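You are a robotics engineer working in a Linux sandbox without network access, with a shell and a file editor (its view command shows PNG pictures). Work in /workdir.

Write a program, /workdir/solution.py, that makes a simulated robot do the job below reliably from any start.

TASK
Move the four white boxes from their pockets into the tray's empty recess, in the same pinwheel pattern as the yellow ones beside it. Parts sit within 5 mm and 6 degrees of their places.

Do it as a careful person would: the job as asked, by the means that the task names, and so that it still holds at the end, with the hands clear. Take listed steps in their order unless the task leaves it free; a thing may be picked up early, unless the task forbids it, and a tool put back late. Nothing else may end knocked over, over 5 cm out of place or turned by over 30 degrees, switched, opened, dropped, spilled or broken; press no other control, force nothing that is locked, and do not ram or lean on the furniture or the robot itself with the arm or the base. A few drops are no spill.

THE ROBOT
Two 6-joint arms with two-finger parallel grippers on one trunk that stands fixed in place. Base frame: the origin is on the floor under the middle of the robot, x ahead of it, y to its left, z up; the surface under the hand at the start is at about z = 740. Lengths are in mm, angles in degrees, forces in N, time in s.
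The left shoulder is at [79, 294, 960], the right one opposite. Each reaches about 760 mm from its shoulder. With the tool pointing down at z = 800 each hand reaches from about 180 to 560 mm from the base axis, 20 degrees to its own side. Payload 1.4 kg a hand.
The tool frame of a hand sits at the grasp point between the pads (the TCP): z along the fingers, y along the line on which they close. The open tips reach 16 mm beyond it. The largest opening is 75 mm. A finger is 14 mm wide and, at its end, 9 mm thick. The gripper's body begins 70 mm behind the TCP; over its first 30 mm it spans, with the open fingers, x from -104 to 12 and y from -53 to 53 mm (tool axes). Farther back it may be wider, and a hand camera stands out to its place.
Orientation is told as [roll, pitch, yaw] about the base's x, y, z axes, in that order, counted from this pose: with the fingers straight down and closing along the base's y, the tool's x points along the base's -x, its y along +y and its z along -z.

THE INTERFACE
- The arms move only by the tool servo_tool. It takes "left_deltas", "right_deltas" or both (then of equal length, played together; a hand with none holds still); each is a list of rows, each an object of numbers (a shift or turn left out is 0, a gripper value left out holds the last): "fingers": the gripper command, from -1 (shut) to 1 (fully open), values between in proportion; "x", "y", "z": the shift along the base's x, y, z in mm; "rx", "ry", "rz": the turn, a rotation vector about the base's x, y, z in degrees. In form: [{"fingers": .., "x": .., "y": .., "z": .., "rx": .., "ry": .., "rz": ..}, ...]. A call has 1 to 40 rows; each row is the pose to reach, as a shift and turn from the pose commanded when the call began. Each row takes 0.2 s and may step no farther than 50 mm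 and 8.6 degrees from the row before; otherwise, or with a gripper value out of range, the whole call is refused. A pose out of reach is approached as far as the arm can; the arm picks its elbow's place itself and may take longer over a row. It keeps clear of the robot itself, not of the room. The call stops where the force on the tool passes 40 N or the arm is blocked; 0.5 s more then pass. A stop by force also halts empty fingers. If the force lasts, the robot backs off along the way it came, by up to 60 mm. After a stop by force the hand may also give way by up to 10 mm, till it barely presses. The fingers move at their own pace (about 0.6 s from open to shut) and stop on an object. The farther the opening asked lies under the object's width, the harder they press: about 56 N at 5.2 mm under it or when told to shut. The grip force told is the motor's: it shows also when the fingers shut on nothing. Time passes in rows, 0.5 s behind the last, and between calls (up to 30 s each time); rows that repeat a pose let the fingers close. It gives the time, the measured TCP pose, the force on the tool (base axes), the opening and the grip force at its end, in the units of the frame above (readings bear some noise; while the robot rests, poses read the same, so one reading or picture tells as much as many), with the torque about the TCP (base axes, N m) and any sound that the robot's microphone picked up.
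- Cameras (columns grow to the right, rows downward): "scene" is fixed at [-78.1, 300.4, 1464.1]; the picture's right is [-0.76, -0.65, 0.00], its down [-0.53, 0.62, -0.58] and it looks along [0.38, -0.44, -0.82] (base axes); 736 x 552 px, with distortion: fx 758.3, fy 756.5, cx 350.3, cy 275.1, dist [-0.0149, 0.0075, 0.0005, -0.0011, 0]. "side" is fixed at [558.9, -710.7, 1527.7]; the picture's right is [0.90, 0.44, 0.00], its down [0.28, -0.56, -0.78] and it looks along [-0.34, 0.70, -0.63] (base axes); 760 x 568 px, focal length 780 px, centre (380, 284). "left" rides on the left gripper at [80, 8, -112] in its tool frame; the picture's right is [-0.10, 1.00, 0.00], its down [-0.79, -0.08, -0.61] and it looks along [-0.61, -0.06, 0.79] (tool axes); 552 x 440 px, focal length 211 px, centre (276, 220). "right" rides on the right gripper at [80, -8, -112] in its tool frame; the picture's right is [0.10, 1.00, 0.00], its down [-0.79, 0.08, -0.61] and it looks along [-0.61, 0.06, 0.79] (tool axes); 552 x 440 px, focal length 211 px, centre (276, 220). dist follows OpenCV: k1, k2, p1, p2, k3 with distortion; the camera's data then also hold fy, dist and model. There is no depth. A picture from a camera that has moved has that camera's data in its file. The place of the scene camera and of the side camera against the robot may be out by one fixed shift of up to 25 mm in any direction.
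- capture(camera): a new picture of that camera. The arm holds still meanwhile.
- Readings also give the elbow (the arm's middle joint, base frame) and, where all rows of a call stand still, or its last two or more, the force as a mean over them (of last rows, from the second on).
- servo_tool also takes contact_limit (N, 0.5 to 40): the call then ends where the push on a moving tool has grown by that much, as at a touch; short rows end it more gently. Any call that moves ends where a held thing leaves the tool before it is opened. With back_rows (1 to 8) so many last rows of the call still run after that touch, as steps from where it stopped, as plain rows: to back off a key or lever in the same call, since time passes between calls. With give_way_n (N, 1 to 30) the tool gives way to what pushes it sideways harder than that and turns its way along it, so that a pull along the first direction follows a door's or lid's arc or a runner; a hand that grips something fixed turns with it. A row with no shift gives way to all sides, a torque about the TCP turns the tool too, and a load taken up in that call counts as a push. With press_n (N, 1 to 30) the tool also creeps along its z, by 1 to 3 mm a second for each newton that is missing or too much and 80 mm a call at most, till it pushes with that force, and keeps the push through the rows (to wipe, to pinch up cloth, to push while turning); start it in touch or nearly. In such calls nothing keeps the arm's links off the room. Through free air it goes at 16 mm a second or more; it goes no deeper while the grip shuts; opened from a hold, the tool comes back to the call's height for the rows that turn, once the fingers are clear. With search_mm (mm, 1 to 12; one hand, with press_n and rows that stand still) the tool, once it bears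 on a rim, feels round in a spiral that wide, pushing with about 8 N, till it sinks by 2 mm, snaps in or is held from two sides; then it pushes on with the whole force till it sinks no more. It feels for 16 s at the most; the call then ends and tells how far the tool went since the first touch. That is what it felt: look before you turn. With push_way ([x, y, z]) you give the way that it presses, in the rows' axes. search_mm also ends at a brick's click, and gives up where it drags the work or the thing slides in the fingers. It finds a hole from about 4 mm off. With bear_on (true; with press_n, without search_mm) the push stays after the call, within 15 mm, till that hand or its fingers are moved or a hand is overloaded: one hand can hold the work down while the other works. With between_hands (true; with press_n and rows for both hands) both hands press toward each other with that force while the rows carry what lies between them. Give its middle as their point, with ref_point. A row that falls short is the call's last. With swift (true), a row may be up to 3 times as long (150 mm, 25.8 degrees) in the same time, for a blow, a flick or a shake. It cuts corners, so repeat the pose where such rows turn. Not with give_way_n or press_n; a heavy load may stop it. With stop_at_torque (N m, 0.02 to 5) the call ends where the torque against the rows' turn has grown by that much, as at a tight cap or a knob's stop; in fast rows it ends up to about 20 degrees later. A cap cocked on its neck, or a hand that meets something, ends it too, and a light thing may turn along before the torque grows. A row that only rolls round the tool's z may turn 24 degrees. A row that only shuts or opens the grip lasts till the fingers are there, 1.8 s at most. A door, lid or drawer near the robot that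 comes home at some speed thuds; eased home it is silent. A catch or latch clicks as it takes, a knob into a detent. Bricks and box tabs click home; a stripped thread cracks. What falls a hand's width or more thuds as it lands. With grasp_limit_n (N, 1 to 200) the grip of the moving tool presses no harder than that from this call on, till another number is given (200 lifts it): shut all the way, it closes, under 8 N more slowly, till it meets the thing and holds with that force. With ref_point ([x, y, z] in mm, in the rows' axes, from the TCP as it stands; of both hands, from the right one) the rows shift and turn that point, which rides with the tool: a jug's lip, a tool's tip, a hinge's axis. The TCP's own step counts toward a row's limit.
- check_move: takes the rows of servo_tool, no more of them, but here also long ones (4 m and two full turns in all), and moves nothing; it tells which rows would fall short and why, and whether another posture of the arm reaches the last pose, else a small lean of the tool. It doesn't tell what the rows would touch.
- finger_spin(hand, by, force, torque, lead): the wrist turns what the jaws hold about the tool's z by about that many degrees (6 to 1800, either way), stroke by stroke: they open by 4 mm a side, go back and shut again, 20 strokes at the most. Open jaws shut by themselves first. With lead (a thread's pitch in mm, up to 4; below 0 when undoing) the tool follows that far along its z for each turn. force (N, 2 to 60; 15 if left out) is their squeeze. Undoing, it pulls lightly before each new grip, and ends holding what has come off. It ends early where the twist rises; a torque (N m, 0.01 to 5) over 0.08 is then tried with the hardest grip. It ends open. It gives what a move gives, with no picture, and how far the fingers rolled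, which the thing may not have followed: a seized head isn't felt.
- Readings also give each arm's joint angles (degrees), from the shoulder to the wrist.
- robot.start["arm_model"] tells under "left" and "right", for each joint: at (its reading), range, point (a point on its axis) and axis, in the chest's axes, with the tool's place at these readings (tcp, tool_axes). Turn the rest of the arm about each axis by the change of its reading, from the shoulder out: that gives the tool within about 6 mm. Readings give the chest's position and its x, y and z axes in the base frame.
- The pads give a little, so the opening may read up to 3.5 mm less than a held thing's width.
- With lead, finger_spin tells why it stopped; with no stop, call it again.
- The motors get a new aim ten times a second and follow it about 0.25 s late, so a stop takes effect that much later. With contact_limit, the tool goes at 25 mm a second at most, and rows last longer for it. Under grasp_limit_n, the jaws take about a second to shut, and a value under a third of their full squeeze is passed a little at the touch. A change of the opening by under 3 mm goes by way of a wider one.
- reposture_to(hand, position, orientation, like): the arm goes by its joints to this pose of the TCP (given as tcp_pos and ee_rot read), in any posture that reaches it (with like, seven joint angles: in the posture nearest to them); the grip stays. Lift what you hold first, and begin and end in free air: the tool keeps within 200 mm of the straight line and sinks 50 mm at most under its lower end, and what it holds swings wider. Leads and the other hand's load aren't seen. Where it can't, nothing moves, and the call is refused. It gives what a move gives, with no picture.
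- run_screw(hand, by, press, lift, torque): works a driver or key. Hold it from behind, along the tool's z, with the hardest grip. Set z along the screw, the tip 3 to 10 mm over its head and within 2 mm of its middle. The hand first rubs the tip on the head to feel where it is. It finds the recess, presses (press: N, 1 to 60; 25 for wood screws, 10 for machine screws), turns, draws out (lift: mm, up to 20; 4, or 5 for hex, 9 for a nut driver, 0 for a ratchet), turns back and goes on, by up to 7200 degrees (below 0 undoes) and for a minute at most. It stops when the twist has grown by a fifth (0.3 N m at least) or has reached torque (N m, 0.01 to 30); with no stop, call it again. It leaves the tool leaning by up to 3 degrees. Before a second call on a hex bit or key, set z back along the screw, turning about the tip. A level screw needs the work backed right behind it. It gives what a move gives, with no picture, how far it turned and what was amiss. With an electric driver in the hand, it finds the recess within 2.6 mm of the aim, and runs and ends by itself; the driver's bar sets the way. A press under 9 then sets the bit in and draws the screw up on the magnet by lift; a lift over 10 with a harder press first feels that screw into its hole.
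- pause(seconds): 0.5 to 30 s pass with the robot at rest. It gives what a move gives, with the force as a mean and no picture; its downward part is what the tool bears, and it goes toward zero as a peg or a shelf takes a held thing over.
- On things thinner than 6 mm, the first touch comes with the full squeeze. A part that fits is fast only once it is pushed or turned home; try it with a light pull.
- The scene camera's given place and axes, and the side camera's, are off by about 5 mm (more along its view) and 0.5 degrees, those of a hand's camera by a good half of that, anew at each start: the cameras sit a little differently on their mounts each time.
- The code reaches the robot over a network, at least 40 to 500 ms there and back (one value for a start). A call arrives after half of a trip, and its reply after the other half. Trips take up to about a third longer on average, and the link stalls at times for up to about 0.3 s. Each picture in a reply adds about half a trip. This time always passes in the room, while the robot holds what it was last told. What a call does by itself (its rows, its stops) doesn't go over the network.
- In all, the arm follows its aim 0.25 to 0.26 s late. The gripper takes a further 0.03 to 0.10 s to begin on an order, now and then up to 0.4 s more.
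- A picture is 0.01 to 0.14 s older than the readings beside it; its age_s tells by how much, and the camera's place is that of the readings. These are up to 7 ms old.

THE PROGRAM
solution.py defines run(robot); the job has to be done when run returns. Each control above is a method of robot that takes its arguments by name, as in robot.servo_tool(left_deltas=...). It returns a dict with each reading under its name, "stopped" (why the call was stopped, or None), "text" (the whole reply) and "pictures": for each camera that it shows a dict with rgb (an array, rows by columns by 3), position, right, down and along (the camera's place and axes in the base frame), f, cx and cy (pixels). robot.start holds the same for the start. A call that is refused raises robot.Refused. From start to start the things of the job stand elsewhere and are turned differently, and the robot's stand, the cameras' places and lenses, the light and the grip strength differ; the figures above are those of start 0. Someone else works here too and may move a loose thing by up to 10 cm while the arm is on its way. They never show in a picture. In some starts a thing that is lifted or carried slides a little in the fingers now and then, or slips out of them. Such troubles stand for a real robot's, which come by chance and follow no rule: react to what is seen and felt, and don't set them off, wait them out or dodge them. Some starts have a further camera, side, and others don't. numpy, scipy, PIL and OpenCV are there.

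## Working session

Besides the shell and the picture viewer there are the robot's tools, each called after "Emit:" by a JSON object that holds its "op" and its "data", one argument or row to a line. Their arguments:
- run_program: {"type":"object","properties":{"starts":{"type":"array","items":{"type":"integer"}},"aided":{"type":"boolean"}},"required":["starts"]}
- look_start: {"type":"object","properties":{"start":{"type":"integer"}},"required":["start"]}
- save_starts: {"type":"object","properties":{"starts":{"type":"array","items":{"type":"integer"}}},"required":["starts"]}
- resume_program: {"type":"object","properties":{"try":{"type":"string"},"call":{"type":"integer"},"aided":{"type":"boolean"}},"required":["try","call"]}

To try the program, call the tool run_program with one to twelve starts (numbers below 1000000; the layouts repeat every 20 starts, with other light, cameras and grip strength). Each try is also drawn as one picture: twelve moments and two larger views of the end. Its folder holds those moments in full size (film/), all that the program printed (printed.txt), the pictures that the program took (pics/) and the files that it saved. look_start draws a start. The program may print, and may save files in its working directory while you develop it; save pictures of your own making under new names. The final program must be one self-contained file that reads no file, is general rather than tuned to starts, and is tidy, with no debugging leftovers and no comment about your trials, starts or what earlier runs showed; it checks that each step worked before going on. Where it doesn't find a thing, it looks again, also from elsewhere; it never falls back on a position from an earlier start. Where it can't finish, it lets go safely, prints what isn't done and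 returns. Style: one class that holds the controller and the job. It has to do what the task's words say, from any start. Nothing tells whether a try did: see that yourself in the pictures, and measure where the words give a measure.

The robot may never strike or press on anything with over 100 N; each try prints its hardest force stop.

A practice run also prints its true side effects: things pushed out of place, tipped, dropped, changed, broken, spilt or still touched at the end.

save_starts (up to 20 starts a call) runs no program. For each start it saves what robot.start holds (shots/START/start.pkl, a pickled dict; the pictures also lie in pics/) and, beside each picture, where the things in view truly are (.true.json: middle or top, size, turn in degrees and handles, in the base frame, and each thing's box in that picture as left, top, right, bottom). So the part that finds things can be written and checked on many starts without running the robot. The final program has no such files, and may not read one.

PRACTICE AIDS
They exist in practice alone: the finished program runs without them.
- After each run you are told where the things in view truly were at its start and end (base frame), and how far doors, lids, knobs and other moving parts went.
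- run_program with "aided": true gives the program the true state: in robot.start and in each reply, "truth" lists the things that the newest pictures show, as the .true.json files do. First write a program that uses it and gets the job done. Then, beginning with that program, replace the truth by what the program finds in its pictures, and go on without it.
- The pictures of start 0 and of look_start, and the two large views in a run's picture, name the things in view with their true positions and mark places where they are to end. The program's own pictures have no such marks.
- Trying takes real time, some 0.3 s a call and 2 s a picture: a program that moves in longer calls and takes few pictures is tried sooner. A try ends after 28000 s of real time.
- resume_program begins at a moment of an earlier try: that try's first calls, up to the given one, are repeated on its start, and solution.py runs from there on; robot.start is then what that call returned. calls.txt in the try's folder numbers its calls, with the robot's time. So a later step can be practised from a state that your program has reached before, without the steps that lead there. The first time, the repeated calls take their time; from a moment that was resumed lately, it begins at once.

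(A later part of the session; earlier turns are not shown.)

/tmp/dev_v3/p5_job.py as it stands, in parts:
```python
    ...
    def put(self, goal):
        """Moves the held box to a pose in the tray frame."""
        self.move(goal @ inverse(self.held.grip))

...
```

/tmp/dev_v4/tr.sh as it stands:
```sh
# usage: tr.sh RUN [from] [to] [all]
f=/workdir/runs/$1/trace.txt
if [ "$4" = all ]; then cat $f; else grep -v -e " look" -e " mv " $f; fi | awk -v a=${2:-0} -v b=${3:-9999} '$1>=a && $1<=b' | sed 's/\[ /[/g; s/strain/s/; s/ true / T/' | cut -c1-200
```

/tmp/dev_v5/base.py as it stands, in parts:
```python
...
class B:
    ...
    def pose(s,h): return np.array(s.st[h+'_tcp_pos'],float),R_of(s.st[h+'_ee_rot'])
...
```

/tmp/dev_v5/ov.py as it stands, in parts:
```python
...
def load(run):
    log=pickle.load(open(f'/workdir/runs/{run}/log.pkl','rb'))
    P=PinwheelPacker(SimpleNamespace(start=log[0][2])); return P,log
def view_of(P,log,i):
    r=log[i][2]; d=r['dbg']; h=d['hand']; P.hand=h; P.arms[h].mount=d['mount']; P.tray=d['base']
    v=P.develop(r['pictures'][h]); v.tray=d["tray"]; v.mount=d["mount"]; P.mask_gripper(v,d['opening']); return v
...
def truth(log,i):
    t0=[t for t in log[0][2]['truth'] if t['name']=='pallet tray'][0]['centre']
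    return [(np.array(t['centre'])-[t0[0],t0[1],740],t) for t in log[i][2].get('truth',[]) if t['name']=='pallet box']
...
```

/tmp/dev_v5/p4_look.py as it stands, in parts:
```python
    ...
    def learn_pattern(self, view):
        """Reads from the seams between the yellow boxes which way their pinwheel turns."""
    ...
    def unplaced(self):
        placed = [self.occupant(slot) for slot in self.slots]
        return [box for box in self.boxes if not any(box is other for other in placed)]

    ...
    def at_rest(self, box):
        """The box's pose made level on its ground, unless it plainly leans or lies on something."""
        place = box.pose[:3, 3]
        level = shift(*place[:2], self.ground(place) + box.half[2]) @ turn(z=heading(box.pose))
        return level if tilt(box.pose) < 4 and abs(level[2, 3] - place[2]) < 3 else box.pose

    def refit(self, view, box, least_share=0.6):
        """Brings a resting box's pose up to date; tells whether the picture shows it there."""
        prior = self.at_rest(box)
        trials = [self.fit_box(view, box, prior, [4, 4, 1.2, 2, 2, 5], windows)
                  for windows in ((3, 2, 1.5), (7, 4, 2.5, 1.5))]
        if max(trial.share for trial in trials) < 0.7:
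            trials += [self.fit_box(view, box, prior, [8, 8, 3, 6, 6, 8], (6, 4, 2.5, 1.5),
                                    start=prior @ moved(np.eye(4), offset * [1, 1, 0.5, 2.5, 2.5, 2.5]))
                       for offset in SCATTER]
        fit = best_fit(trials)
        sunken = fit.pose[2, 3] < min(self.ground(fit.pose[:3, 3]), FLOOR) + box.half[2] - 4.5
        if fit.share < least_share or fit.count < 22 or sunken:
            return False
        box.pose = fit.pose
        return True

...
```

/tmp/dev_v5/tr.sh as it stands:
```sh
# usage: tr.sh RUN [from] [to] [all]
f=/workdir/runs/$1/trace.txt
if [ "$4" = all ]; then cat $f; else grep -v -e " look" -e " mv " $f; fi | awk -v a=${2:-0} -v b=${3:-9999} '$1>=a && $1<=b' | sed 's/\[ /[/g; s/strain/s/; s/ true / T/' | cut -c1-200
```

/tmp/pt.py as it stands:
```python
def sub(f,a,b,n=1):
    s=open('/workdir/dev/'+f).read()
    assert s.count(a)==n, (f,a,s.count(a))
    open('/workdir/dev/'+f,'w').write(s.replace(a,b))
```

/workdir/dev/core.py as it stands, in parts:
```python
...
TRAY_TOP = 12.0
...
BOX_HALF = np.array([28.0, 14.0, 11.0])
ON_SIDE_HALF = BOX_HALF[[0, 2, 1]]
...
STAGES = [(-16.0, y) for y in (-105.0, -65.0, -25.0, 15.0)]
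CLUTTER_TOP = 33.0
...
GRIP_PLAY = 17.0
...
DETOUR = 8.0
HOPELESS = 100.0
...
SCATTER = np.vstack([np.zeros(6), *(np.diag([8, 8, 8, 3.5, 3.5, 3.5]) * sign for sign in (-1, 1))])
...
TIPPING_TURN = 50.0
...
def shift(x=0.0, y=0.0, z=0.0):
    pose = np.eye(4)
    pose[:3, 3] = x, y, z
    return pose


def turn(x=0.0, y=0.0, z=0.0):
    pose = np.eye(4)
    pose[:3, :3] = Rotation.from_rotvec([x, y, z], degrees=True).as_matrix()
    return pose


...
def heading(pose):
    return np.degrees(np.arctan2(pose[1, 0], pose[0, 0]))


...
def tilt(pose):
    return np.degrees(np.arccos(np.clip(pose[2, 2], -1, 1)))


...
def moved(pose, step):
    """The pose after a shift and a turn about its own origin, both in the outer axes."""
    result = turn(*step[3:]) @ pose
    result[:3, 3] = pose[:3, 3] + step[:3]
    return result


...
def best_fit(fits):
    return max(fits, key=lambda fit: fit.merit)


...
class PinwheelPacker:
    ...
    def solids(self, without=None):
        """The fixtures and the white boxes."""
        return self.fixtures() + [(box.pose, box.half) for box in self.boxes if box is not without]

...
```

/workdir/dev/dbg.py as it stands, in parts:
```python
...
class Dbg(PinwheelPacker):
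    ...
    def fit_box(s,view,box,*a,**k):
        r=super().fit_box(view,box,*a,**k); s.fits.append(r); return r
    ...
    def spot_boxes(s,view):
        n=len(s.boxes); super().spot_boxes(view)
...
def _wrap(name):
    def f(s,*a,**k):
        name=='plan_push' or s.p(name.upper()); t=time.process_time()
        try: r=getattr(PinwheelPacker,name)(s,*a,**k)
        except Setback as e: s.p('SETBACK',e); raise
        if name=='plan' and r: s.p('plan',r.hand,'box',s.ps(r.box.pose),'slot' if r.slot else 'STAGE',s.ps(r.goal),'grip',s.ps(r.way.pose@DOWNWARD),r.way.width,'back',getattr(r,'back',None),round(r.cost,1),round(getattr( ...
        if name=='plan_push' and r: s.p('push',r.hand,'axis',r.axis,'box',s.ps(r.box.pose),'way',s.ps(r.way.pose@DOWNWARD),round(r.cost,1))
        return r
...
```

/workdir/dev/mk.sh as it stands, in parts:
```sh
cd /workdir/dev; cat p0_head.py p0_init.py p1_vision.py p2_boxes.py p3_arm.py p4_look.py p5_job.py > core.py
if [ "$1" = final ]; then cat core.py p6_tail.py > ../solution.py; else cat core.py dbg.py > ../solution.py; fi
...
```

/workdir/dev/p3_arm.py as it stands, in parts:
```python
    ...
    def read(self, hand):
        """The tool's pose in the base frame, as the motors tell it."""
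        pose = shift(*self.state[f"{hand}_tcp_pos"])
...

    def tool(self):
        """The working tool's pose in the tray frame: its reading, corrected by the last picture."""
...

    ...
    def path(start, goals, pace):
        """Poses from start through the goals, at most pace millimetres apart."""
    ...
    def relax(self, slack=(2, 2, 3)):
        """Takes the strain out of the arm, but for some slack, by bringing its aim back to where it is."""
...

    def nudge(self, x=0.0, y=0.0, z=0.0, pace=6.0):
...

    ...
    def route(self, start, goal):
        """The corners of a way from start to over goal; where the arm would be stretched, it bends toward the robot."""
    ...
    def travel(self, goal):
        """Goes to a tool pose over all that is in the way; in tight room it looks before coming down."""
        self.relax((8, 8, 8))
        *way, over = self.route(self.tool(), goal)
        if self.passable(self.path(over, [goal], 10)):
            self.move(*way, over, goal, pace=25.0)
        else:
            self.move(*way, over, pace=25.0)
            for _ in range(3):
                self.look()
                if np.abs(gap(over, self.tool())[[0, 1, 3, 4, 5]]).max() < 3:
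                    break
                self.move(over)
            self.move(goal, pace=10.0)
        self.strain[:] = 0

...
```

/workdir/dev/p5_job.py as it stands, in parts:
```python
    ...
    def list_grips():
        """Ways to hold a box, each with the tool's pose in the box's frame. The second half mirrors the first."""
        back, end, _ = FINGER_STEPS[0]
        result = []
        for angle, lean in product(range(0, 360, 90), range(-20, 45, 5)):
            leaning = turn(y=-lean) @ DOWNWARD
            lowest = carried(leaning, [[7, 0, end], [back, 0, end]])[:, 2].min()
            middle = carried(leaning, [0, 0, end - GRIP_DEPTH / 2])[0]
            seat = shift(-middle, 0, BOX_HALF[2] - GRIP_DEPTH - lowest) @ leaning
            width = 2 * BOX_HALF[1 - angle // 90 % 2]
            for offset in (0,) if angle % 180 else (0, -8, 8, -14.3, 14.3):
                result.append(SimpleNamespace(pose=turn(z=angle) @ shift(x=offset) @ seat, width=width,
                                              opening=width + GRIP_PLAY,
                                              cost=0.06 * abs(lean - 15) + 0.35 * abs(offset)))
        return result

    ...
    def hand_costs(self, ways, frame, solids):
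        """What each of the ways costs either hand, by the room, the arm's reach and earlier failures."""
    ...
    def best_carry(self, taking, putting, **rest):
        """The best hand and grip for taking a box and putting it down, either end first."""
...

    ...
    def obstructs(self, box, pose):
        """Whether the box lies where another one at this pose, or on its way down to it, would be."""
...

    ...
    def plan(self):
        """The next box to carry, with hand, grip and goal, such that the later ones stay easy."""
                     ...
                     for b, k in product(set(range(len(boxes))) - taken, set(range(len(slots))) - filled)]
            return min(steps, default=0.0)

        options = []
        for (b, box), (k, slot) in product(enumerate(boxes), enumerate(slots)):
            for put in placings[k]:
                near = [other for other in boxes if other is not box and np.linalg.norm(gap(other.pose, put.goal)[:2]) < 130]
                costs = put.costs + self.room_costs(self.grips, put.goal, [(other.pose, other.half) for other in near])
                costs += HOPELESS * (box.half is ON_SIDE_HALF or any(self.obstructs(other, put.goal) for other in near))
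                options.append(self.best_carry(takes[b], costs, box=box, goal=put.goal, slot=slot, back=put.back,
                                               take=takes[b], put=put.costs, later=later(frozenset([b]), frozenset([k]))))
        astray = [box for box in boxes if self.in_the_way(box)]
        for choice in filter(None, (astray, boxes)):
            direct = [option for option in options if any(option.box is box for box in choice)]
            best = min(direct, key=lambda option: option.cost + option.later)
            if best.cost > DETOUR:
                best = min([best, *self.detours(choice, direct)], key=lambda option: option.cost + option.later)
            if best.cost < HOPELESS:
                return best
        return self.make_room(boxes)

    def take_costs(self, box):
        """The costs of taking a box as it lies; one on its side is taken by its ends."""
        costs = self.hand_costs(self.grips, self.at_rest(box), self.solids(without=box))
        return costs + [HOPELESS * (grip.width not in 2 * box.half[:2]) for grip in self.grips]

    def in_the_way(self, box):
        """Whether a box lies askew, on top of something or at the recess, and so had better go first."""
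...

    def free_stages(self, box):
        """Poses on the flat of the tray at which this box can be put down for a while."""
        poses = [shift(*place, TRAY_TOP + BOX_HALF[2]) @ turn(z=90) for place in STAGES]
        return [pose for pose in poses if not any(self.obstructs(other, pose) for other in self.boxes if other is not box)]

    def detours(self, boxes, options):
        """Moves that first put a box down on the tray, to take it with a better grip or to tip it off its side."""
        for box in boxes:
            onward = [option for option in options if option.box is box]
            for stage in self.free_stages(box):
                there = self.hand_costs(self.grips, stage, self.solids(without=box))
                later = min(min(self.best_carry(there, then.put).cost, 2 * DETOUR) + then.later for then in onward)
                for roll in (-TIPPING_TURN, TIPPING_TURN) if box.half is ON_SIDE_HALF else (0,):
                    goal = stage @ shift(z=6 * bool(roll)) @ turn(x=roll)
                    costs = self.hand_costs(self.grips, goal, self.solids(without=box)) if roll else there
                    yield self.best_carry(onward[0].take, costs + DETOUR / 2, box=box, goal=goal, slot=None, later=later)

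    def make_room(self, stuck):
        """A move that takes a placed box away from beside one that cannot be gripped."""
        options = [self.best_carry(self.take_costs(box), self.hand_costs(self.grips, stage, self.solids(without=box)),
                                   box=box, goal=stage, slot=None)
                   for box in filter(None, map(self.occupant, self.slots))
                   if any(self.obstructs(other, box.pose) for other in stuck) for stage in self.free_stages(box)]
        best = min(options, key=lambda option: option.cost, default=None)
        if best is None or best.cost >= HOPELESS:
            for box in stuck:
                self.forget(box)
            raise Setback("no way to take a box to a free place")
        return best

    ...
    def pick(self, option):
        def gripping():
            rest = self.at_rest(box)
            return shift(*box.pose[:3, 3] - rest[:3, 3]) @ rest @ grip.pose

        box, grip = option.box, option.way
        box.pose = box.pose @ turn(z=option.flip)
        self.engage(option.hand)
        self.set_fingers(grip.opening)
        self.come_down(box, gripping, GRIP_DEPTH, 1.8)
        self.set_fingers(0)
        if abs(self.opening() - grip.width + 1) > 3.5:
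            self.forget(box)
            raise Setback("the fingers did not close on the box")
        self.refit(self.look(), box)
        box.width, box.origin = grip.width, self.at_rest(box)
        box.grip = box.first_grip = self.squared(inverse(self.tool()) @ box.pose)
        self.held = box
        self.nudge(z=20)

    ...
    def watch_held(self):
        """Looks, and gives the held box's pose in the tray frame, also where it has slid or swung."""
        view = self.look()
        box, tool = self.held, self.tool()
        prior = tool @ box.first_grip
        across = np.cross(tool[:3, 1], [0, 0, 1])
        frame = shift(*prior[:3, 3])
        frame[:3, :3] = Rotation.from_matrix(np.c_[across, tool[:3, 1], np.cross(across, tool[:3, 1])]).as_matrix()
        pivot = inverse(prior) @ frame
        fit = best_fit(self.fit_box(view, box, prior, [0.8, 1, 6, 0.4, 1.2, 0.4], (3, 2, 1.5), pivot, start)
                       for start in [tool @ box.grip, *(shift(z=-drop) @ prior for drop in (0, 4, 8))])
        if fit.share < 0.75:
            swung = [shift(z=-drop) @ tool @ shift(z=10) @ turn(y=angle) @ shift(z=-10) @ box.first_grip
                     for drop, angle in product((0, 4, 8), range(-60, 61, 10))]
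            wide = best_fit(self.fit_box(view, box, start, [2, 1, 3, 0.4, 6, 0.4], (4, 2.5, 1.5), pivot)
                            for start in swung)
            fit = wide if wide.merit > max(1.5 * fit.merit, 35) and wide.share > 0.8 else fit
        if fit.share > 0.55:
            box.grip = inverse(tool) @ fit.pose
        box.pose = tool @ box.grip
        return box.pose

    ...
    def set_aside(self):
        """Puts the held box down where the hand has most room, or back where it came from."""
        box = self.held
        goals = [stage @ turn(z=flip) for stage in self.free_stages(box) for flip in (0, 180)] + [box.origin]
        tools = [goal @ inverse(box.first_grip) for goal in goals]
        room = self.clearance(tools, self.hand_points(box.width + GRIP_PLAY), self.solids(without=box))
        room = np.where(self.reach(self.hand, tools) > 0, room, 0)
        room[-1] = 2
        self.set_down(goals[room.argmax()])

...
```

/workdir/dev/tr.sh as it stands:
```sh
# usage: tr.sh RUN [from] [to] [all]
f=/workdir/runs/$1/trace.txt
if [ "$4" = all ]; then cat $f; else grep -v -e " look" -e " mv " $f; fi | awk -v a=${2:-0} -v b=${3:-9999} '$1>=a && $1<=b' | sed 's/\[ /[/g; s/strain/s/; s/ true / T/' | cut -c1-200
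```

```bash
cd /workdir/dev; cat > ex.sh <<'EOF'
sh tr.sh $1 $2 $3 all | grep -v look | sed 's/\.[0-9]\([] ]\)/\1/g; s/ -0/ 0/g; s/\[-0/[0/g; s/ op .*  t .*//' | cut -c1-150
EOF
sh ex.sh 019_start147 103 122; echo; sh ex.sh 019_start146 134 143; echo; sh ex.sh 019_start146 68 82
```

```text
103 mv r 17 [212 154 28 0 0 -61] -> [91 -53 79 3 -10 0] F [-1 0 0]
104 held [90 -46 57 2 4 -89] 0.85 70 [0 0 -1 0 0 0] s [0 0 0] T[89 -46 58] -1 5
105 mv r 3 [1 -5 -9 -4 2 0] -> [90 -53 64 0 -9 0] F [-1 -1 -1]
106 held [91 -53 44 0 0 -90] 0.87 72 [0 0 -1 0 0 0] s [0 0 2] T[90 -53 46] -1 1
107 mv r 4 [0 0 -16 0 0 0] -> [91 -53 48 0 -9 0] F [0 0 0]
108 held [92 -52 29 0 0 -90] 0.87 68 [0 1 -1 0 0 0] s [-1 -1 0] T[91 -53 31] 0 1
109 mv r 4 [-14 -1 0 0 0 0] -> [80 -54 42 0 -9 0] F [1 0 0]
110 held [82 -54 23 0 0 -90] 0.89 57 [0 1 -1 0 0 0] s [-5 0 6] T[81 -55 25] 0 1
111 mv r 2 [-4 0 0 0 0 0] -> [80 -54 43 0 -9 0] F [2 0 -1]
112 held [82 -54 24 0 0 -90] 0.94 60 [0 1 -2 0 0 0] s [-9 0 5] T[81 -55 25] 0 2
113 mv r 3 [0 0 -8 0 0 0] -> [82 -54 40 0 -10 0] F [0 0 0]
114 held [83 -54 22 1 0 -90] 0.93 57 [0 1 -1 0 0 0] s [-10 0 0] T[81 -54 23] 0 2
115 mv r 3 [0 0 -6 0 1 0] -> [82 -53 35 0 -9 0] F [-1 0 1]
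116 held [85 -53 19 13 0 -89] 1.00 38 [1 0 0 0 -13 0] s [-10 0 -2] T[81 -53 19] 0 1
116 SETBACK the box has turned in the fingers
116 RECOVER
116 SET_ASIDE
116 SET_DOWN
117 mv r 2 [2 0 0 0 0 0] -> [82 -53 35 0 -8 0] F [0 0 1]
118 mv r 9 [-99 -11 42 0 0 0] -> [3 -56 94 2 -13 0] F [0 0 9]
119 held [6 -53 78 5 2 -89] 0.87 71 [0 1 -1 0 0 0] s [0 0 0] T[5 -54 79] 0 6
120 mv r 7 [-21 -9 -26 -2 4 0] -> [0 -54 95 2 -13 0] F [0 -2 22]
120 INJECT drop 4 5
121 mv r 12 [16 7 22 0 0 0] -> [-26 -59 75 -1 -3 0] F [0 0 3]
121 SETBACK the box slipped out of the fingers
121 SETBACK the box slipped out of the fingers
121 LET_GO
122 mv r 3 [0 0 0 0 0 0] -> [-28 -61 76 -1 -3 0] F [0 0 2]

134 mv r 9 [97 -31 29 3 -1 0] -> [20 -37 81 -1 -38 90] F [0 0 0]
135 held [22 -29 64 1 0 0] 1.00 73 [0 0 0 1 0 0] s [0 0 0] T[21 -31 64] -91 3
136 mv r 4 [-3 -2 -16 -1 0 0] -> [19 -37 66 0 -37 90] F [0 0 0]
137 held [20 -31 50 0 0 0] 0.99 71 [0 0 1 0 0 0] s [0 0 -1] T[19 -33 50] -91 3
138 mv r 5 [-1 0 -22 0 0 0] -> [17 -39 42 0 -37 90] F [-1 0 0]
139 held [18 -34 26 0 0 0] 0.83 45 [0 0 1 0 0 0] s [0 0 0] T[17 -36 27] -91 2
140 mv r 3 [0 -7 0 0 0 0] -> [18 -44 38 0 -37 90] F [0 1 0]
141 held [19 -36 22 -1 0 0] 0.74 40 [0 0 0 0 0 0] s [0 -4 2] T[17 -37 23] -90 2
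142 mv r 2 [0 -5 0 1 0 0] -> [17 -43 39 0 -38 90] F [0 1 0]
143 held [18 -37 18 -15 0 0] 0.85 44 [0 -1 -4 -16 0 0] s [1 -8 2] T[17 -38 24] -90 4
143 SETBACK the box has turned in the fingers
143 RECOVER
143 SET_ASIDE
143 SET_DOWN

 68 mv r 18 [-58 7 -39 15 -16 89] -> [-72 -58 74 -2 -38 91] F [0 0 0]
 69 box [-72 -50 18 1 0 0] 0.99 79 T[-72 -52 18] -90 0
 70 mv r 4 [2 2 -16 3 0 -1] -> [-71 -57 58 0 -40 90] F [0 0 0]
 71 box [-71 -51 19 1 0 0] 0.97 78 T[-72 -52 18] -90 0
 72 box [-71 -51 19 1 0 0] 0.94 75 T[-72 -52 18] -90 0
 73 mv r 5 [0 -1 -23 0 0 0] -> [-71 -59 34 0 -40 90] F [0 -1 0]
 74 box [-72 -50 21 9 0 0] 0.76 64 T[-72 -52 18] -90 0
 75 mv r 3 [0 0 2 9 0 0] -> [-70 -59 37 0 -49 89] F [-1 0 0]
 76 box [-72 -50 19 1 0 -2] 0.83 65 T[-72 -52 18] -90 0
 77 mv r 3 [-1 1 0 -9 0 -1] -> [-74 -59 30 1 -40 87] F [0 0 0]
 78 box [-71 -50 21 8 0 -4] 0.76 61 T[-72 -52 18] -90 0
 79 mv r 3 [1 1 4 7 -2 -3] -> [-72 -58 35 -2 -47 86] F [1 0 -1]
 80 box [-71 -51 20 3 -1 -9] 0.73 61 T[-72 -52 18] -90 0
 81 mv r 3 [1 -1 0 -7 2 -4] -> [-72 -60 35 0 -40 80] F [0 0 0]
 82 box [-72 -51 18 0 -1 -1] 0.78 62 T[-72 -52 18] -90 0
 82 SETBACK the fingers did not get down beside the box
 82 RECOVER
 82 LET_GO
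```

```bash
cd /workdir/dev; python3 ov.py 019_start147 116 119 raw full; python3 - <<'EOF'
from ov import *
P,log=load('019_start147')
for i in (117,118,120):
    n,kw,r=log[i]; print(i,[[round(x.get(k,0)) for k in 'xyz'] for x in kw['right_deltas']], r['right_joint angles'], r['right_ft_torque'], r['right_contact_force'],r['left_tcp_pos'],r['left_contact_force'])
for i in (116,119): print([(w.round().tolist(),t['yaw'],t['tilt']) for w,t in truth(log,i) if w[1]<25])
EOF
```

```text
117 [[2, 0, 0], [2, 0, 0]] [25.8, 55.6, 0.0, 69.8, 50.7, 93.5, 25.3] [0.0, 0.01, -0.04] [-0.5, -0.7, 1.6] [272.4, 357.1, 982.2] [-0.2, 0.6, 0.0]
118 [[0, 0, 21], [0, 0, 42], [-20, -2, 42], [-40, -5, 42], [-60, -7, 42], [-80, -9, 42], [-100, -11, 42], [-100, -11, 42], [-100, -11, 42]] [30.5, 30.0, 0.0, 100.2, 40.5, 94.4, 29.8] [-0.01, 0.01, -0.01] [0.9, 0.4, 9.9] [272.4, 357.1, 982.2] [-0.6, 0.5, 0.5]
120 [[-4, -2, -4], [-7, -3, -9], [-11, -5, -13], [-14, -6, -18], [-18, -8, -22], [-22, -10, -27], [-22, -10, -27]] [30.6, 29.8, 0.0, 101.0, 40.1, 94.0, 30.1] [0.03, 0.13, 0.02] [0.2, -2.1, 22.4] [272.4, 357.1, 982.2] [-0.1, -0.3, -0.9]
[([25.0, -80.0, 18.0], 180.0, 0), ([39.0, -37.0, 18.0], 90.0, 0), ([-72.0, -52.0, 18.0], -90.0, 0), ([81.0, -53.0, 19.0], 0.0, 1)]
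[([25.0, -80.0, 18.0], 180.0, 0), ([1.0, -37.0, 40.0], 89.0, 95), ([-72.0, -52.0, 18.0], -90.0, 0), ([5.0, -54.0, 79.0], 0.0, 6)]
```

View /tmp/ov.png

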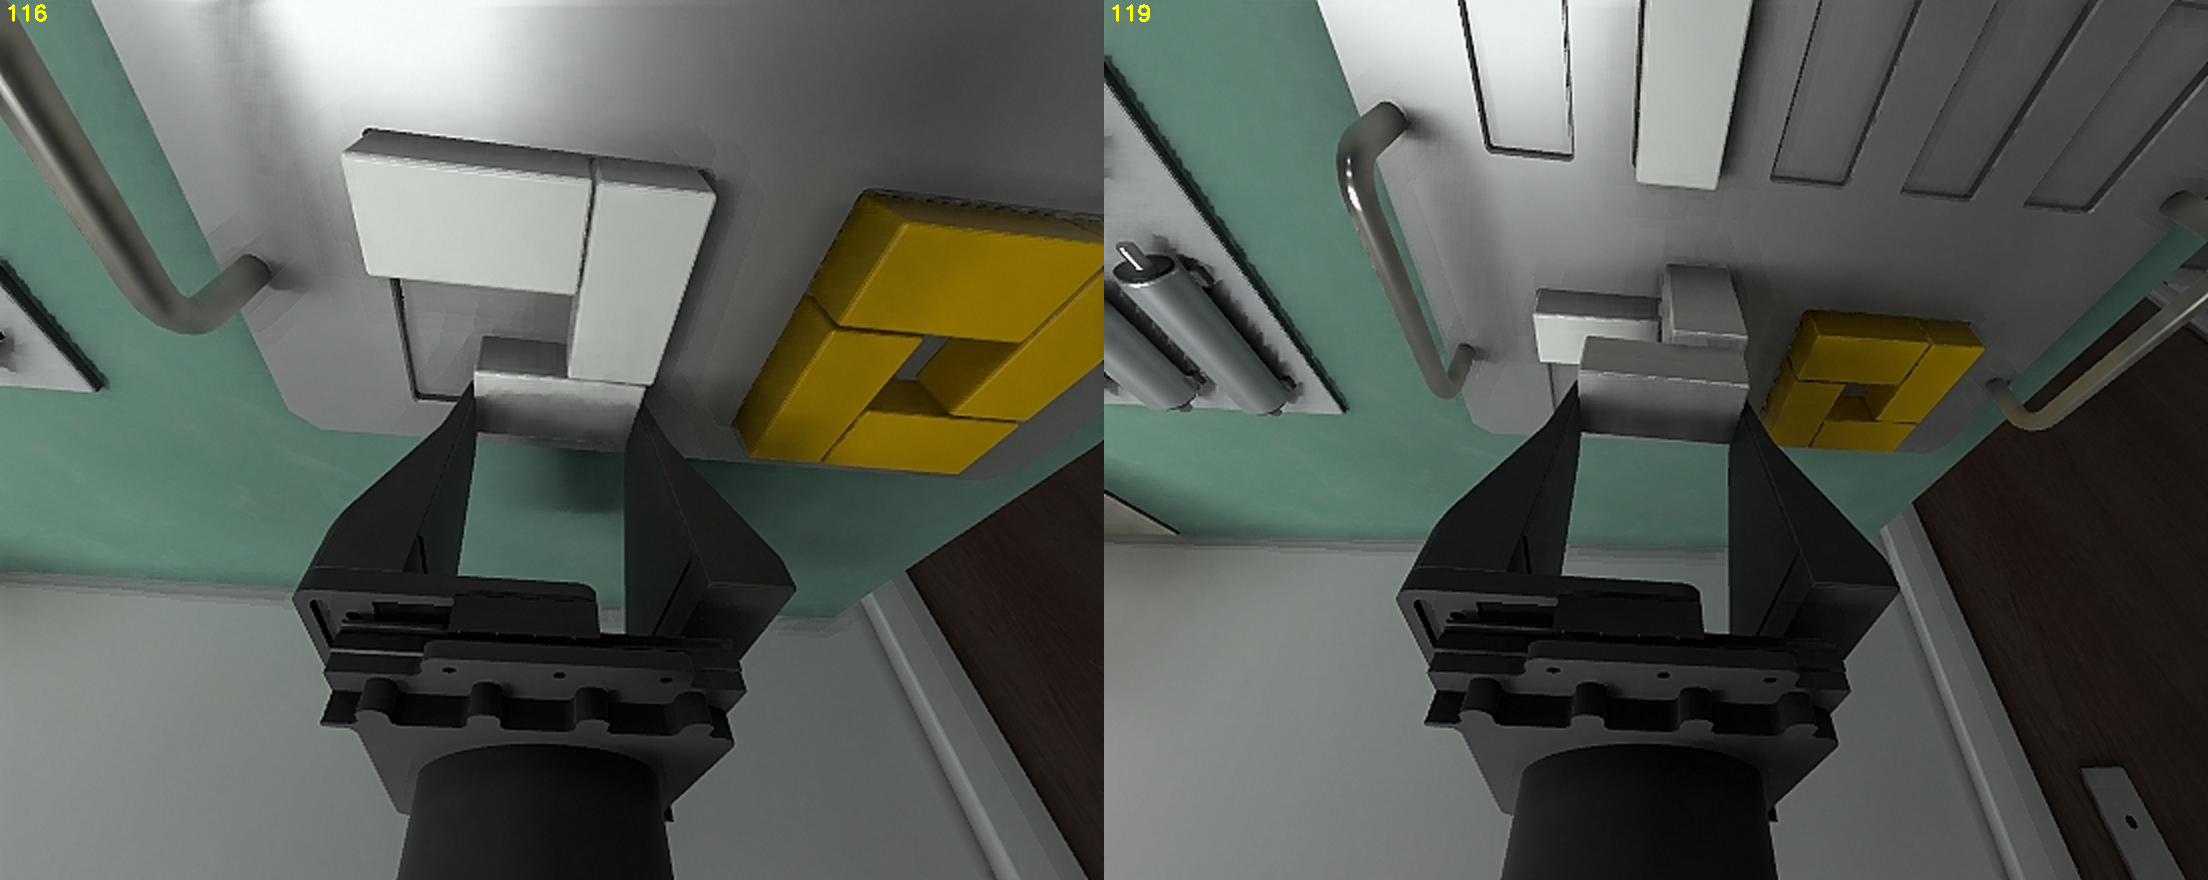

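```bash
cd /workdir/dev; cat > /tmp/patch6.py <<'EOF'
import sys; sys.path.insert(0,'/tmp')
from pt import sub
# swing search only in free air
sub('p5_job.py','        if fit.share < 0.75:\n','        if fit.share < 0.75 and prior[2, 3] > CLUTTER_TOP + BOX_HALF[2] / 2:\n')
# rise fully before going sideways
sub('p3_arm.py','''        *way, over = self.route(self.tool(), goal)
''','''        *way, over = self.route(self.tool(), goal)
        if way[0][2, 3] > self.tool()[2, 3] + 8:
            way = [way[0], way[0], *way]
''')
sub('p5_job.py','''        box = self.held
        goals = [stage''','''        box = self.held
        self.relax((0, 0, 0))
        self.nudge(z=max(5, CLUTTER_TOP + 15 - box.pose[2, 3]))
        goals = [stage''')
# refit
sub('p4_look.py','''        trials = [self.fit_box(view, box, prior, [4, 4, 1.2, 2, 2, 5], windows)
                  for windows in ((3, 2, 1.5), (7, 4, 2.5, 1.5))]
        if max(trial.share for trial in trials) < 0.7:
            trials += [self.fit_box(view, box, prior, [8, 8, 3, 6, 6, 8], (6, 4, 2.5, 1.5),
                                    start=prior @ moved(np.eye(4), offset * [1, 1, 0.5, 2.5, 2.5, 2.5]))
                       for offset in SCATTER]
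        fit = best_fit(trials)
''','''        fit = best_fit(self.fit_box(view, box, prior, [4, 4, 1.2, 2, 2, 5], windows)
                       for windows in ((3, 2, 1.5), (7, 4, 2.5, 1.5)))
        if fit.share < 0.72:
            wide = best_fit(self.fit_box(view, box, prior, [8, 8, 3, 6, 6, 8], (6, 4, 2.5, 1.5),
                                         start=prior @ moved(np.eye(4), offset * [1, 1, 0.5, 2.5, 2.5, 2.5]))
                            for offset in SCATTER)
            fit = wide if wide.merit > 1.3 * fit.merit and wide.share > 0.78 else fit
''')
sub('p5_job.py','''        def gripping():
            rest = self.at_rest(box)
            return shift(*box.pose[:3, 3] - rest[:3, 3]) @ rest @ grip.pose

        box, grip = option.box, option.way
''','''        def gripping():
            level = shift(*box.pose[:3, 3]) @ turn(z=heading(box.pose))
            return (level if tilt(box.pose) < 12 else box.pose) @ grip.pose

        box, grip = option.box, option.way
        box.width = 2 * box.half[grip.axis]
''')
sub('p5_job.py','abs(self.opening() - grip.width + 1)','abs(self.opening() - box.width + 1)')
sub('p5_job.py','box.width, box.origin = grip.width, self.at_rest(box)','box.origin = self.at_rest(box)')
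sub('p5_job.py','''            width = 2 * BOX_HALF[1 - angle // 90 % 2]
            for offset in (0,) if angle % 180 else (0, -8, 8, -14.3, 14.3):
                result.append(SimpleNamespace(pose=turn(z=angle) @ shift(x=offset) @ seat, width=width,
                                              opening=width + GRIP_PLAY,
''','''            axis = int(angle % 180 == 0)
            for offset in (0, -8, 8, -14.3, 14.3) if axis else (0,):
                result.append(SimpleNamespace(pose=turn(z=angle) @ shift(x=offset) @ seat, axis=axis,
                                              opening=2 * BOX_HALF[axis] + GRIP_PLAY,
''')
sub('p5_job.py','''                costs += HOPELESS * (box.half is ON_SIDE_HALF or any(self.obstructs(other, put.goal) for other in near))
                options.append(self.best_carry(takes[b], costs, box=box, goal=put.goal, slot=slot, back=put.back,
                                               take=takes[b], put=put.costs, later=later(frozenset([b]), frozenset([k]))))
''','''                costs += HOPELESS * any(self.obstructs(other, put.goal) for other in near)
                options.append(self.best_carry(takes[b], costs + HOPELESS * (box.half is ON_SIDE_HALF), box=box,
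                                               goal=put.goal, slot=slot, back=put.back, take=takes[b], put=costs,
                                               later=later(frozenset([b]), frozenset([k]))))
''')
sub('p5_job.py','''        """The costs of taking a box as it lies; one on its side is taken by its ends."""
        costs = self.hand_costs(self.grips, self.at_rest(box), self.solids(without=box))
        return costs + [HOPELESS * (grip.width not in 2 * box.half[:2]) for grip in self.grips]
''','''        return self.hand_costs(self.grips, self.at_rest(box), self.solids(without=box))
''')
sub('p5_job.py','''        poses = [shift(*place, TRAY_TOP + BOX_HALF[2]) @ turn(z=90) for place in STAGES]''','''        poses = [shift(*place, TRAY_TOP + box.half[2]) @ turn(z=90) for place in STAGES]''')
s=open('/workdir/dev/p5_job.py').read()
a=s.index('    def detours('); b=s.index('    def make_room(')
s=s[:a]+'''    def detours(self, box, options):
        """Moves that put a box down on the tray: out of the way, for a better grip, or tipped off its side."""
        onward = [option for option in options if option.box is box]
        on_side = box.half is ON_SIDE_HALF
        for stage in self.free_stages(box):
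            there = self.hand_costs(self.grips, stage, self.solids(without=box))
            costs = np.array([self.best_carry(there, then.put).cost for then in onward])
            later = np.min(np.minimum(costs, 3 * DETOUR) + [then.later for then in onward])
            if self.in_the_way(box) or costs.min() < HOPELESS and not on_side:
                yield self.best_carry(onward[0].take, there + DETOUR / 2 + DETOUR * on_side,
                                      box=box, goal=stage, slot=None, later=later)
            for roll in (-TIPPING_TURN, TIPPING_TURN) if on_side else ():
                goal = stage @ shift(z=3) @ turn(x=roll)
                there = self.hand_costs(self.grips, goal, self.solids(without=box))
                there += [DETOUR / 2 + HOPELESS * grip.axis for grip in self.grips]
                yield self.best_carry(onward[0].take, there, box=box, goal=goal, slot=None, later=later)

'''+s[b:]
open('/workdir/dev/p5_job.py','w').write(s)
sub('p5_job.py','''                best = min([best, *self.detours(choice, direct)], key=lambda option: option.cost + option.later)
''','''                detours = [detour for box in choice for detour in self.detours(box, direct)]
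                best = min([best, *detours], key=lambda option: option.cost + option.later)
''')
sub('dbg.py','r.way.width','r.way.opening-17')
EOF
python3 /tmp/patch6.py; grep -n "width" p5_job.py t5.py | cut -c1-160; sh mk.sh; cat > t21.py <<'EOF'
"""plan on a logged state: run call"""
from ov import *
import time
P,log=load(sys.argv[1]); i=int(sys.argv[2]); 
P.slots=[]; k=[j for j in range(len(log)) if 'dbg' in log[j][2]][0]; P.learn_pattern(view_of(P,log,k))
v=view_of(P,log,i); P.boxes=[SimpleNamespace(pose=p,half=BOX_HALF if h[1]==14 else ON_SIDE_HALF) for p,h,_ in log[i][2]['dbg']['boxes']]; P.spot_boxes(v)
for n in range(7):
    if not P.unplaced(): break
    t=time.time(); r=P.plan(); print(r.hand,r.box.pose[:3,3].round(),r.box.half,'->','slot' if r.slot else 'stage',r.goal[:3,3].round(),round(tilt(r.goal)),'axis',r.way.axis,round(r.cost,1),round(time.time()-t,1))
    r.box.pose=r.slot.pose if r.slot else r.goal
    if tilt(r.goal)>20: r.box.half=BOX_HALF; r.box.pose=shift(*r.goal[:2,3],23)@turn(z=90)
EOF
python3 t21.py 019_start143 119
```

```text
p5_job.py:220:        box.width = 2 * box.half[grip.axis]
p5_job.py:226:        if abs(self.opening() - box.width + 1) > 3.5:
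p5_job.py:359:        self.set_fingers(box.width + GRIP_PLAY)
p5_job.py:398:        room = self.clearance(tools, self.hand_points(box.width + GRIP_PLAY), self.solids(without=box))
t5.py:3:np.set_printoptions(precision=1,suppress=True,linewidth=200)
t5.py:24:        print(f'  {o.hand:5s} {"" if o.slot else "STAGE"} box {o.box.pose[:2,3]} {heading(o.box.pose):.0f} w{o.way.width:.0f} lean {-g[4]:.0f} yaw {a[5
right [ 64. -38.  23.] [28. 11. 14.] -> stage [-16. -25.  26.] 0 axis 1 12.0 8.2
right [ -71. -104.   18.] [28. 14. 11.] -> slot [ 84. -50.  18.] 0 axis 1 0.9 3.6
right [-16. -25.  26.] [28. 11. 14.] -> stage [-16. -65.  29.] 50 axis 0 4.6 5.3
right [-16. -65.  23.] [28. 14. 11.] -> slot [ 20. -36.  23.] 0 axis 0 1.1 1.4
```

Emit:
{"op": "run_program", "data": {
  "starts": [143,150,151,152,155,157],
  "aided": true
}}

```text
start 143: the program ran to its end; ended at 458 s after 256 calls; force stops 0; side effects: none; picture: runs/020_start143/film.png
truly, at the start (base frame, mm): pallet box middle [355.0, 62.0, 758.0], turned -90.0 degrees; pallet box middle [355.0, 10.0, 758.0], turned -90.0 degrees; pallet box middle [355.0, -42.0, 758.0], turned -90.0 degrees; pallet box middle [355.0, -94.0, 758.0], turned -90.0 degrees; steel roller middle [355.0, -258.0, 757.0], turned -90.0 degrees; pallet box middle [453.0, 60.0, 758.0], turned -180.0 degrees; pallet tray middle [427.0, 10.0, 767.0], turned -90.0 degrees; pallet box middle [468.0, 103.0, 758.0], turned 90.0 degrees; steel roller middle [355.0, -306.0, 757.0], turned -90.0 degrees; pallet box middle [496.0, 46.0, 758.0], turned -90.0 degrees; steel roller middle [479.0, -258.0, 757.0], turned -90.0 degrees; pallet box middle [511.0, 88.0, 758.0], turned 0.0 degrees; brake roller middle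 [355.0, -354.0, 757.0], turned -90.0 degrees; steel roller middle [479.0, -306.0, 757.0], turned -90.0 degrees; steel roller middle [355.0, -402.0, 757.0], turned -90.0 degrees; brake roller middle [479.0, -354.0, 757.0], turned -90.0 degrees
truly, at the end (base frame, mm): pallet box middle [511.0, -41.0, 758.0], turned 0.0 degrees; pallet box middle [495.0, -84.0, 758.0], turned -90.0 degrees; pallet box middle [470.0, -27.0, 758.0], turned -90.0 degrees; pallet box middle [453.0, -70.0, 758.0], turned -180.0 degrees; brake roller middle [355.0, -354.0, 757.0], turned -90.0 degrees; steel roller middle [355.0, -306.0, 757.0], turned -90.0 degrees; steel roller middle [355.0, -402.0, 757.0], turned -90.0 degrees; steel roller middle [355.0, -258.0, 757.0], turned -90.0 degrees; brake roller middle [479.0, -354.0, 757.0], turned -90.0 degrees; steel roller middle [479.0, -306.0, 757.0], turned -90.0 degrees; steel roller middle [479.0, -258.0, 757.0], turned -90.0 degrees; pallet box middle [468.0, 103.0, 758.0], turned 90.0 degrees; pallet box middle [453.0, 60.0, 758.0], turned -180.0 degrees; pallet box middle [511.0, 88.0, 758.0], turned 0.0 degrees; pallet box middle [496.0, 46.0, 758.0], turned -90.0 degrees; pallet tray middle [427.0, 10.0, 767.0], turned -90.0 degrees
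Setback: the box slipped out of the fingers
Done: the four white boxes sit in the recess.

start 150: the program ran to its end; ended at 541 s after 297 calls; force stops 0; side effects: none; picture: runs/020_start150/film.png
truly, at the start (base frame, mm): pallet box middle [355.0, -38.0, 758.0], turned -90.0 degrees; pallet box middle [355.0, -90.0, 758.0], turned -90.0 degrees; pallet box middle [355.0, -142.0, 758.0], turned -90.0 degrees; pallet box middle [355.0, -194.0, 758.0], turned -90.0 degrees; steel roller middle [355.0, -358.0, 757.0], turned -90.0 degrees; steel roller middle [355.0, -406.0, 757.0], turned -90.0 degrees; pallet box middle [453.0, -40.0, 758.0], turned -180.0 degrees; pallet box middle [468.0, 3.0, 758.0], turned 90.0 degrees; pallet tray middle [427.0, -90.0, 767.0], turned -90.0 degrees; steel roller middle [479.0, -358.0, 757.0], turned -90.0 degrees; brake roller middle [355.0, -454.0, 757.0], turned -90.0 degrees; pallet box middle [496.0, -55.0, 758.0], turned -90.0 degrees; steel roller middle [479.0, -406.0, 757.0], turned -90.0 degrees; pallet box middle [511.0, -12.0, 758.0], turned 0.0 degrees; steel roller middle [355.0, -502.0, 757.0], turned -90.0 degrees; brake roller middle [479.0, -454.0, 757.0], turned -90.0 degrees
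truly, at the end (base frame, mm): pallet box middle [494.0, -182.0, 758.0], turned -90.0 degrees; pallet box middle [452.0, -169.0, 758.0], turned 0.0 degrees; pallet box middle [510.0, -138.0, 758.0], turned 180.0 degrees; pallet box middle [468.0, -127.0, 758.0], turned -90.0 degrees; steel roller middle [355.0, -358.0, 757.0], turned -90.0 degrees; steel roller middle [355.0, -406.0, 757.0], turned -90.0 degrees; brake roller middle [355.0, -454.0, 757.0], turned -90.0 degrees; steel roller middle [355.0, -502.0, 757.0], turned -90.0 degrees; steel roller middle [479.0, -358.0, 757.0], turned -90.0 degrees; steel roller middle [479.0, -406.0, 757.0], turned -90.0 degrees; brake roller middle [479.0, -454.0, 757.0], turned -90.0 degrees; pallet tray middle [427.0, -90.0, 767.0], turned -90.0 degrees; pallet box middle [468.0, 3.0, 758.0], turned 90.0 degrees; pallet box middle [453.0, -40.0, 758.0], turned 180.0 degrees; pallet box middle [496.0, -55.0, 758.0], turned -90.0 degrees; pallet box middle [511.0, -12.0, 758.0], turned 0.0 degrees
Setback: the box slipped out of the fingers
Setback: the box slipped out of the fingers
Setback: the box slipped out of the fingers
Setback: the box slipped out of the fingers
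Setback: the box slipped out of the fingers
Done: the four white boxes sit in the recess.

start 151: the program ran to its end; ended at 295 s after 162 calls; force stops 0; side effects: none; picture: runs/020_start151/film.png
truly, at the start (base frame, mm): pallet box middle [355.0, 162.0, 758.0], turned -90.0 degrees; pallet box middle [355.0, 110.0, 758.0], turned -90.0 degrees; pallet box middle [277.0, 94.0, 751.0], turned 175.0 degrees; pallet box middle [355.0, 6.0, 758.0], turned -90.0 degrees; steel roller middle [355.0, -158.0, 757.0], turned -90.0 degrees; pallet box middle [468.0, 203.0, 758.0], turned 90.0 degrees; pallet box middle [453.0, 160.0, 758.0], turned -180.0 degrees; pallet tray middle [427.0, 110.0, 767.0], turned -90.0 degrees; steel roller middle [355.0, -206.0, 757.0], turned -90.0 degrees; pallet box middle [511.0, 188.0, 758.0], turned 0.0 degrees; pallet box middle [496.0, 145.0, 758.0], turned -90.0 degrees; steel roller middle [479.0, -158.0, 757.0], turned -90.0 degrees; brake roller middle [355.0, -254.0, 757.0], turned -90.0 degrees; steel roller middle [479.0, -206.0, 757.0], turned -90.0 degrees; steel roller middle [355.0, -302.0, 757.0], turned -90.0 degrees; brake roller middle [479.0, -254.0, 757.0], turned -90.0 degrees
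truly, at the end (base frame, mm): pallet box middle [495.0, 16.0, 758.0], turned -90.0 degrees; pallet box middle [512.0, 58.0, 758.0], turned 180.0 degrees; pallet box middle [470.0, 73.0, 758.0], turned 90.0 degrees; pallet box middle [452.0, 30.0, 758.0], turned 0.0 degrees; steel roller middle [355.0, -302.0, 757.0], turned -90.0 degrees; brake roller middle [355.0, -254.0, 757.0], turned -90.0 degrees; steel roller middle [355.0, -206.0, 757.0], turned -90.0 degrees; steel roller middle [355.0, -158.0, 757.0], turned -90.0 degrees; brake roller middle [479.0, -254.0, 757.0], turned -90.0 degrees; steel roller middle [479.0, -206.0, 757.0], turned -90.0 degrees; pallet box middle [468.0, 203.0, 758.0], turned 90.0 degrees; steel roller middle [479.0, -158.0, 757.0], turned -90.0 degrees; pallet box middle [453.0, 160.0, 758.0], turned 180.0 degrees; pallet box middle [511.0, 188.0, 758.0], turned 0.0 degrees; pallet tray middle [427.0, 110.0, 767.0], turned -90.0 degrees; pallet box middle [496.0, 145.0, 758.0], turned -90.0 degrees
Done: the four white boxes sit in the recess.

start 152: the program ran to its end; ended at 375 s after 187 calls; force stops 0; side effects: none; picture: runs/020_start152/film.png
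truly, at the start (base frame, mm): pallet box middle [405.0, 162.0, 758.0], turned -90.0 degrees; pallet box middle [405.0, 110.0, 758.0], turned -90.0 degrees; pallet box middle [331.0, 65.0, 751.0], turned 159.0 degrees; pallet box middle [329.0, -18.0, 751.0], turned 174.0 degrees; steel roller middle [405.0, -158.0, 757.0], turned -90.0 degrees; steel roller middle [405.0, -206.0, 757.0], turned -90.0 degrees; brake roller middle [405.0, -254.0, 757.0], turned -90.0 degrees; pallet tray middle [477.0, 110.0, 767.0], turned -90.0 degrees; steel roller middle [529.0, -158.0, 757.0], turned -90.0 degrees; pallet box middle [518.0, 203.0, 758.0], turned 90.0 degrees; pallet box middle [503.0, 160.0, 758.0], turned -180.0 degrees; steel roller middle [405.0, -302.0, 757.0], turned -90.0 degrees; steel roller middle [529.0, -206.0, 757.0], turned -90.0 degrees; pallet box middle [561.0, 189.0, 758.0], turned 0.0 degrees; pallet box middle [546.0, 146.0, 758.0], turned -90.0 degrees; brake roller middle [529.0, -254.0, 757.0], turned -90.0 degrees
truly, at the end (base frame, mm): pallet box middle [562.0, 59.0, 758.0], turned 180.0 degrees; pallet box middle [546.0, 16.0, 758.0], turned -90.0 degrees; pallet box middle [502.0, 30.0, 758.0], turned -180.0 degrees; pallet box middle [520.0, 73.0, 758.0], turned 90.0 degrees; steel roller middle [405.0, -302.0, 757.0], turned -90.0 degrees; brake roller middle [405.0, -254.0, 757.0], turned -90.0 degrees; steel roller middle [405.0, -206.0, 757.0], turned -90.0 degrees; steel roller middle [405.0, -158.0, 757.0], turned -90.0 degrees; brake roller middle [529.0, -254.0, 757.0], turned -90.0 degrees; pallet box middle [518.0, 203.0, 758.0], turned 90.0 degrees; steel roller middle [529.0, -206.0, 757.0], turned -90.0 degrees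; pallet box middle [503.0, 160.0, 758.0], turned -180.0 degrees; steel roller middle [529.0, -158.0, 757.0], turned -90.0 degrees; pallet tray middle [477.0, 110.0, 767.0], turned -90.0 degrees; pallet box middle [561.0, 188.0, 758.0], turned 0.0 degrees; pallet box middle [546.0, 146.0, 758.0], turned -90.0 degrees
Done: the four white boxes sit in the recess.

start 155: the program ran to its end; ended at 619 s after 247 calls; force stops 0; side effects: none; picture: runs/020_start155/film.png
truly, at the start (base frame, mm): pallet box middle [355.0, 162.0, 758.0], turned -90.0 degrees; pallet box middle [355.0, 110.0, 758.0], turned -90.0 degrees; pallet box middle [355.0, 58.0, 758.0], turned -90.0 degrees; pallet box middle [355.0, 6.0, 758.0], turned -90.0 degrees; steel roller middle [355.0, -158.0, 757.0], turned -90.0 degrees; steel roller middle [355.0, -206.0, 757.0], turned -90.0 degrees; steel roller middle [479.0, -158.0, 757.0], turned -90.0 degrees; brake roller middle [355.0, -254.0, 757.0], turned -90.0 degrees; steel roller middle [479.0, -206.0, 757.0], turned -90.0 degrees; pallet box middle [468.0, 203.0, 758.0], turned 90.0 degrees; pallet box middle [453.0, 160.0, 758.0], turned -180.0 degrees; pallet tray middle [427.0, 110.0, 767.0], turned -90.0 degrees; steel roller middle [355.0, -302.0, 757.0], turned -90.0 degrees; brake roller middle [479.0, -254.0, 757.0], turned -90.0 degrees; pallet box middle [511.0, 188.0, 758.0], turned 0.0 degrees; pallet box middle [496.0, 146.0, 758.0], turned -90.0 degrees
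truly, at the end (base frame, mm): pallet box middle [469.0, 76.0, 758.0], turned -90.0 degrees; pallet box middle [495.0, 17.0, 758.0], turned -90.0 degrees; pallet box middle [512.0, 62.0, 758.0], turned 0.0 degrees; pallet box middle [452.0, 34.0, 758.0], turned 180.0 degrees; steel roller middle [355.0, -302.0, 757.0], turned -90.0 degrees; brake roller middle [355.0, -254.0, 757.0], turned -90.0 degrees; steel roller middle [355.0, -206.0, 757.0], turned -90.0 degrees; steel roller middle [355.0, -158.0, 757.0], turned -90.0 degrees; brake roller middle [479.0, -254.0, 757.0], turned -90.0 degrees; pallet box middle [468.0, 203.0, 758.0], turned 90.0 degrees; steel roller middle [479.0, -206.0, 757.0], turned -90.0 degrees; pallet box middle [453.0, 160.0, 758.0], turned -180.0 degrees; steel roller middle [479.0, -158.0, 757.0], turned -90.0 degrees; pallet box middle [511.0, 189.0, 758.0], turned 0.0 degrees; pallet tray middle [427.0, 110.0, 767.0], turned -90.0 degrees; pallet box middle [496.0, 146.0, 758.0], turned -90.0 degrees
Setback: the box slipped out of the fingers
Setback: the box slipped out of the fingers
Setback: the box is not where it was
Setback: the box is not where it was
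Setback: the box is not where it was
Setback: the box is not where it was
Setback: the box is not where it was
Done: the four white boxes sit in the recess.

start 157: the program ran to its end; ended at 310 s after 158 calls; force stops 0; side effects: none; picture: runs/020_start157/film.png
truly, at the start (base frame, mm): pallet box middle [305.0, 112.0, 758.0], turned -90.0 degrees; pallet box middle [305.0, 60.0, 758.0], turned -90.0 degrees; pallet box middle [305.0, 8.0, 758.0], turned -90.0 degrees; pallet box middle [305.0, -44.0, 758.0], turned -90.0 degrees; steel roller middle [305.0, -208.0, 757.0], turned -90.0 degrees; steel roller middle [305.0, -256.0, 757.0], turned -90.0 degrees; steel roller middle [429.0, -208.0, 757.0], turned -90.0 degrees; steel roller middle [429.0, -256.0, 757.0], turned -90.0 degrees; pallet tray middle [377.0, 60.0, 767.0], turned -90.0 degrees; brake roller middle [305.0, -304.0, 757.0], turned -90.0 degrees; pallet box middle [418.0, 153.0, 758.0], turned 90.0 degrees; pallet box middle [403.0, 110.0, 758.0], turned -180.0 degrees; brake roller middle [429.0, -304.0, 757.0], turned -90.0 degrees; pallet box middle [446.0, 95.0, 758.0], turned -90.0 degrees; pallet box middle [461.0, 138.0, 758.0], turned 0.0 degrees; steel roller middle [305.0, -352.0, 757.0], turned -90.0 degrees
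truly, at the end (base frame, mm): pallet box middle [461.0, 12.0, 758.0], turned 0.0 degrees; pallet box middle [448.0, -31.0, 758.0], turned -90.0 degrees; pallet box middle [419.0, 24.0, 758.0], turned -91.0 degrees; pallet box middle [406.0, -20.0, 758.0], turned 0.0 degrees; steel roller middle [305.0, -352.0, 757.0], turned -90.0 degrees; brake roller middle [305.0, -304.0, 757.0], turned -90.0 degrees; steel roller middle [305.0, -256.0, 757.0], turned -90.0 degrees; steel roller middle [305.0, -208.0, 757.0], turned -90.0 degrees; brake roller middle [429.0, -304.0, 757.0], turned -90.0 degrees; steel roller middle [429.0, -256.0, 757.0], turned -90.0 degrees; steel roller middle [429.0, -208.0, 757.0], turned -90.0 degrees; pallet box middle [418.0, 153.0, 758.0], turned 90.0 degrees; pallet box middle [403.0, 110.0, 758.0], turned -180.0 degrees; pallet box middle [461.0, 138.0, 758.0], turned 0.0 degrees; pallet box middle [446.0, 95.0, 758.0], turned -90.0 degrees; pallet tray middle [377.0, 60.0, 767.0], turned -90.0 degrees
Done: the four white boxes sit in the recess.
```

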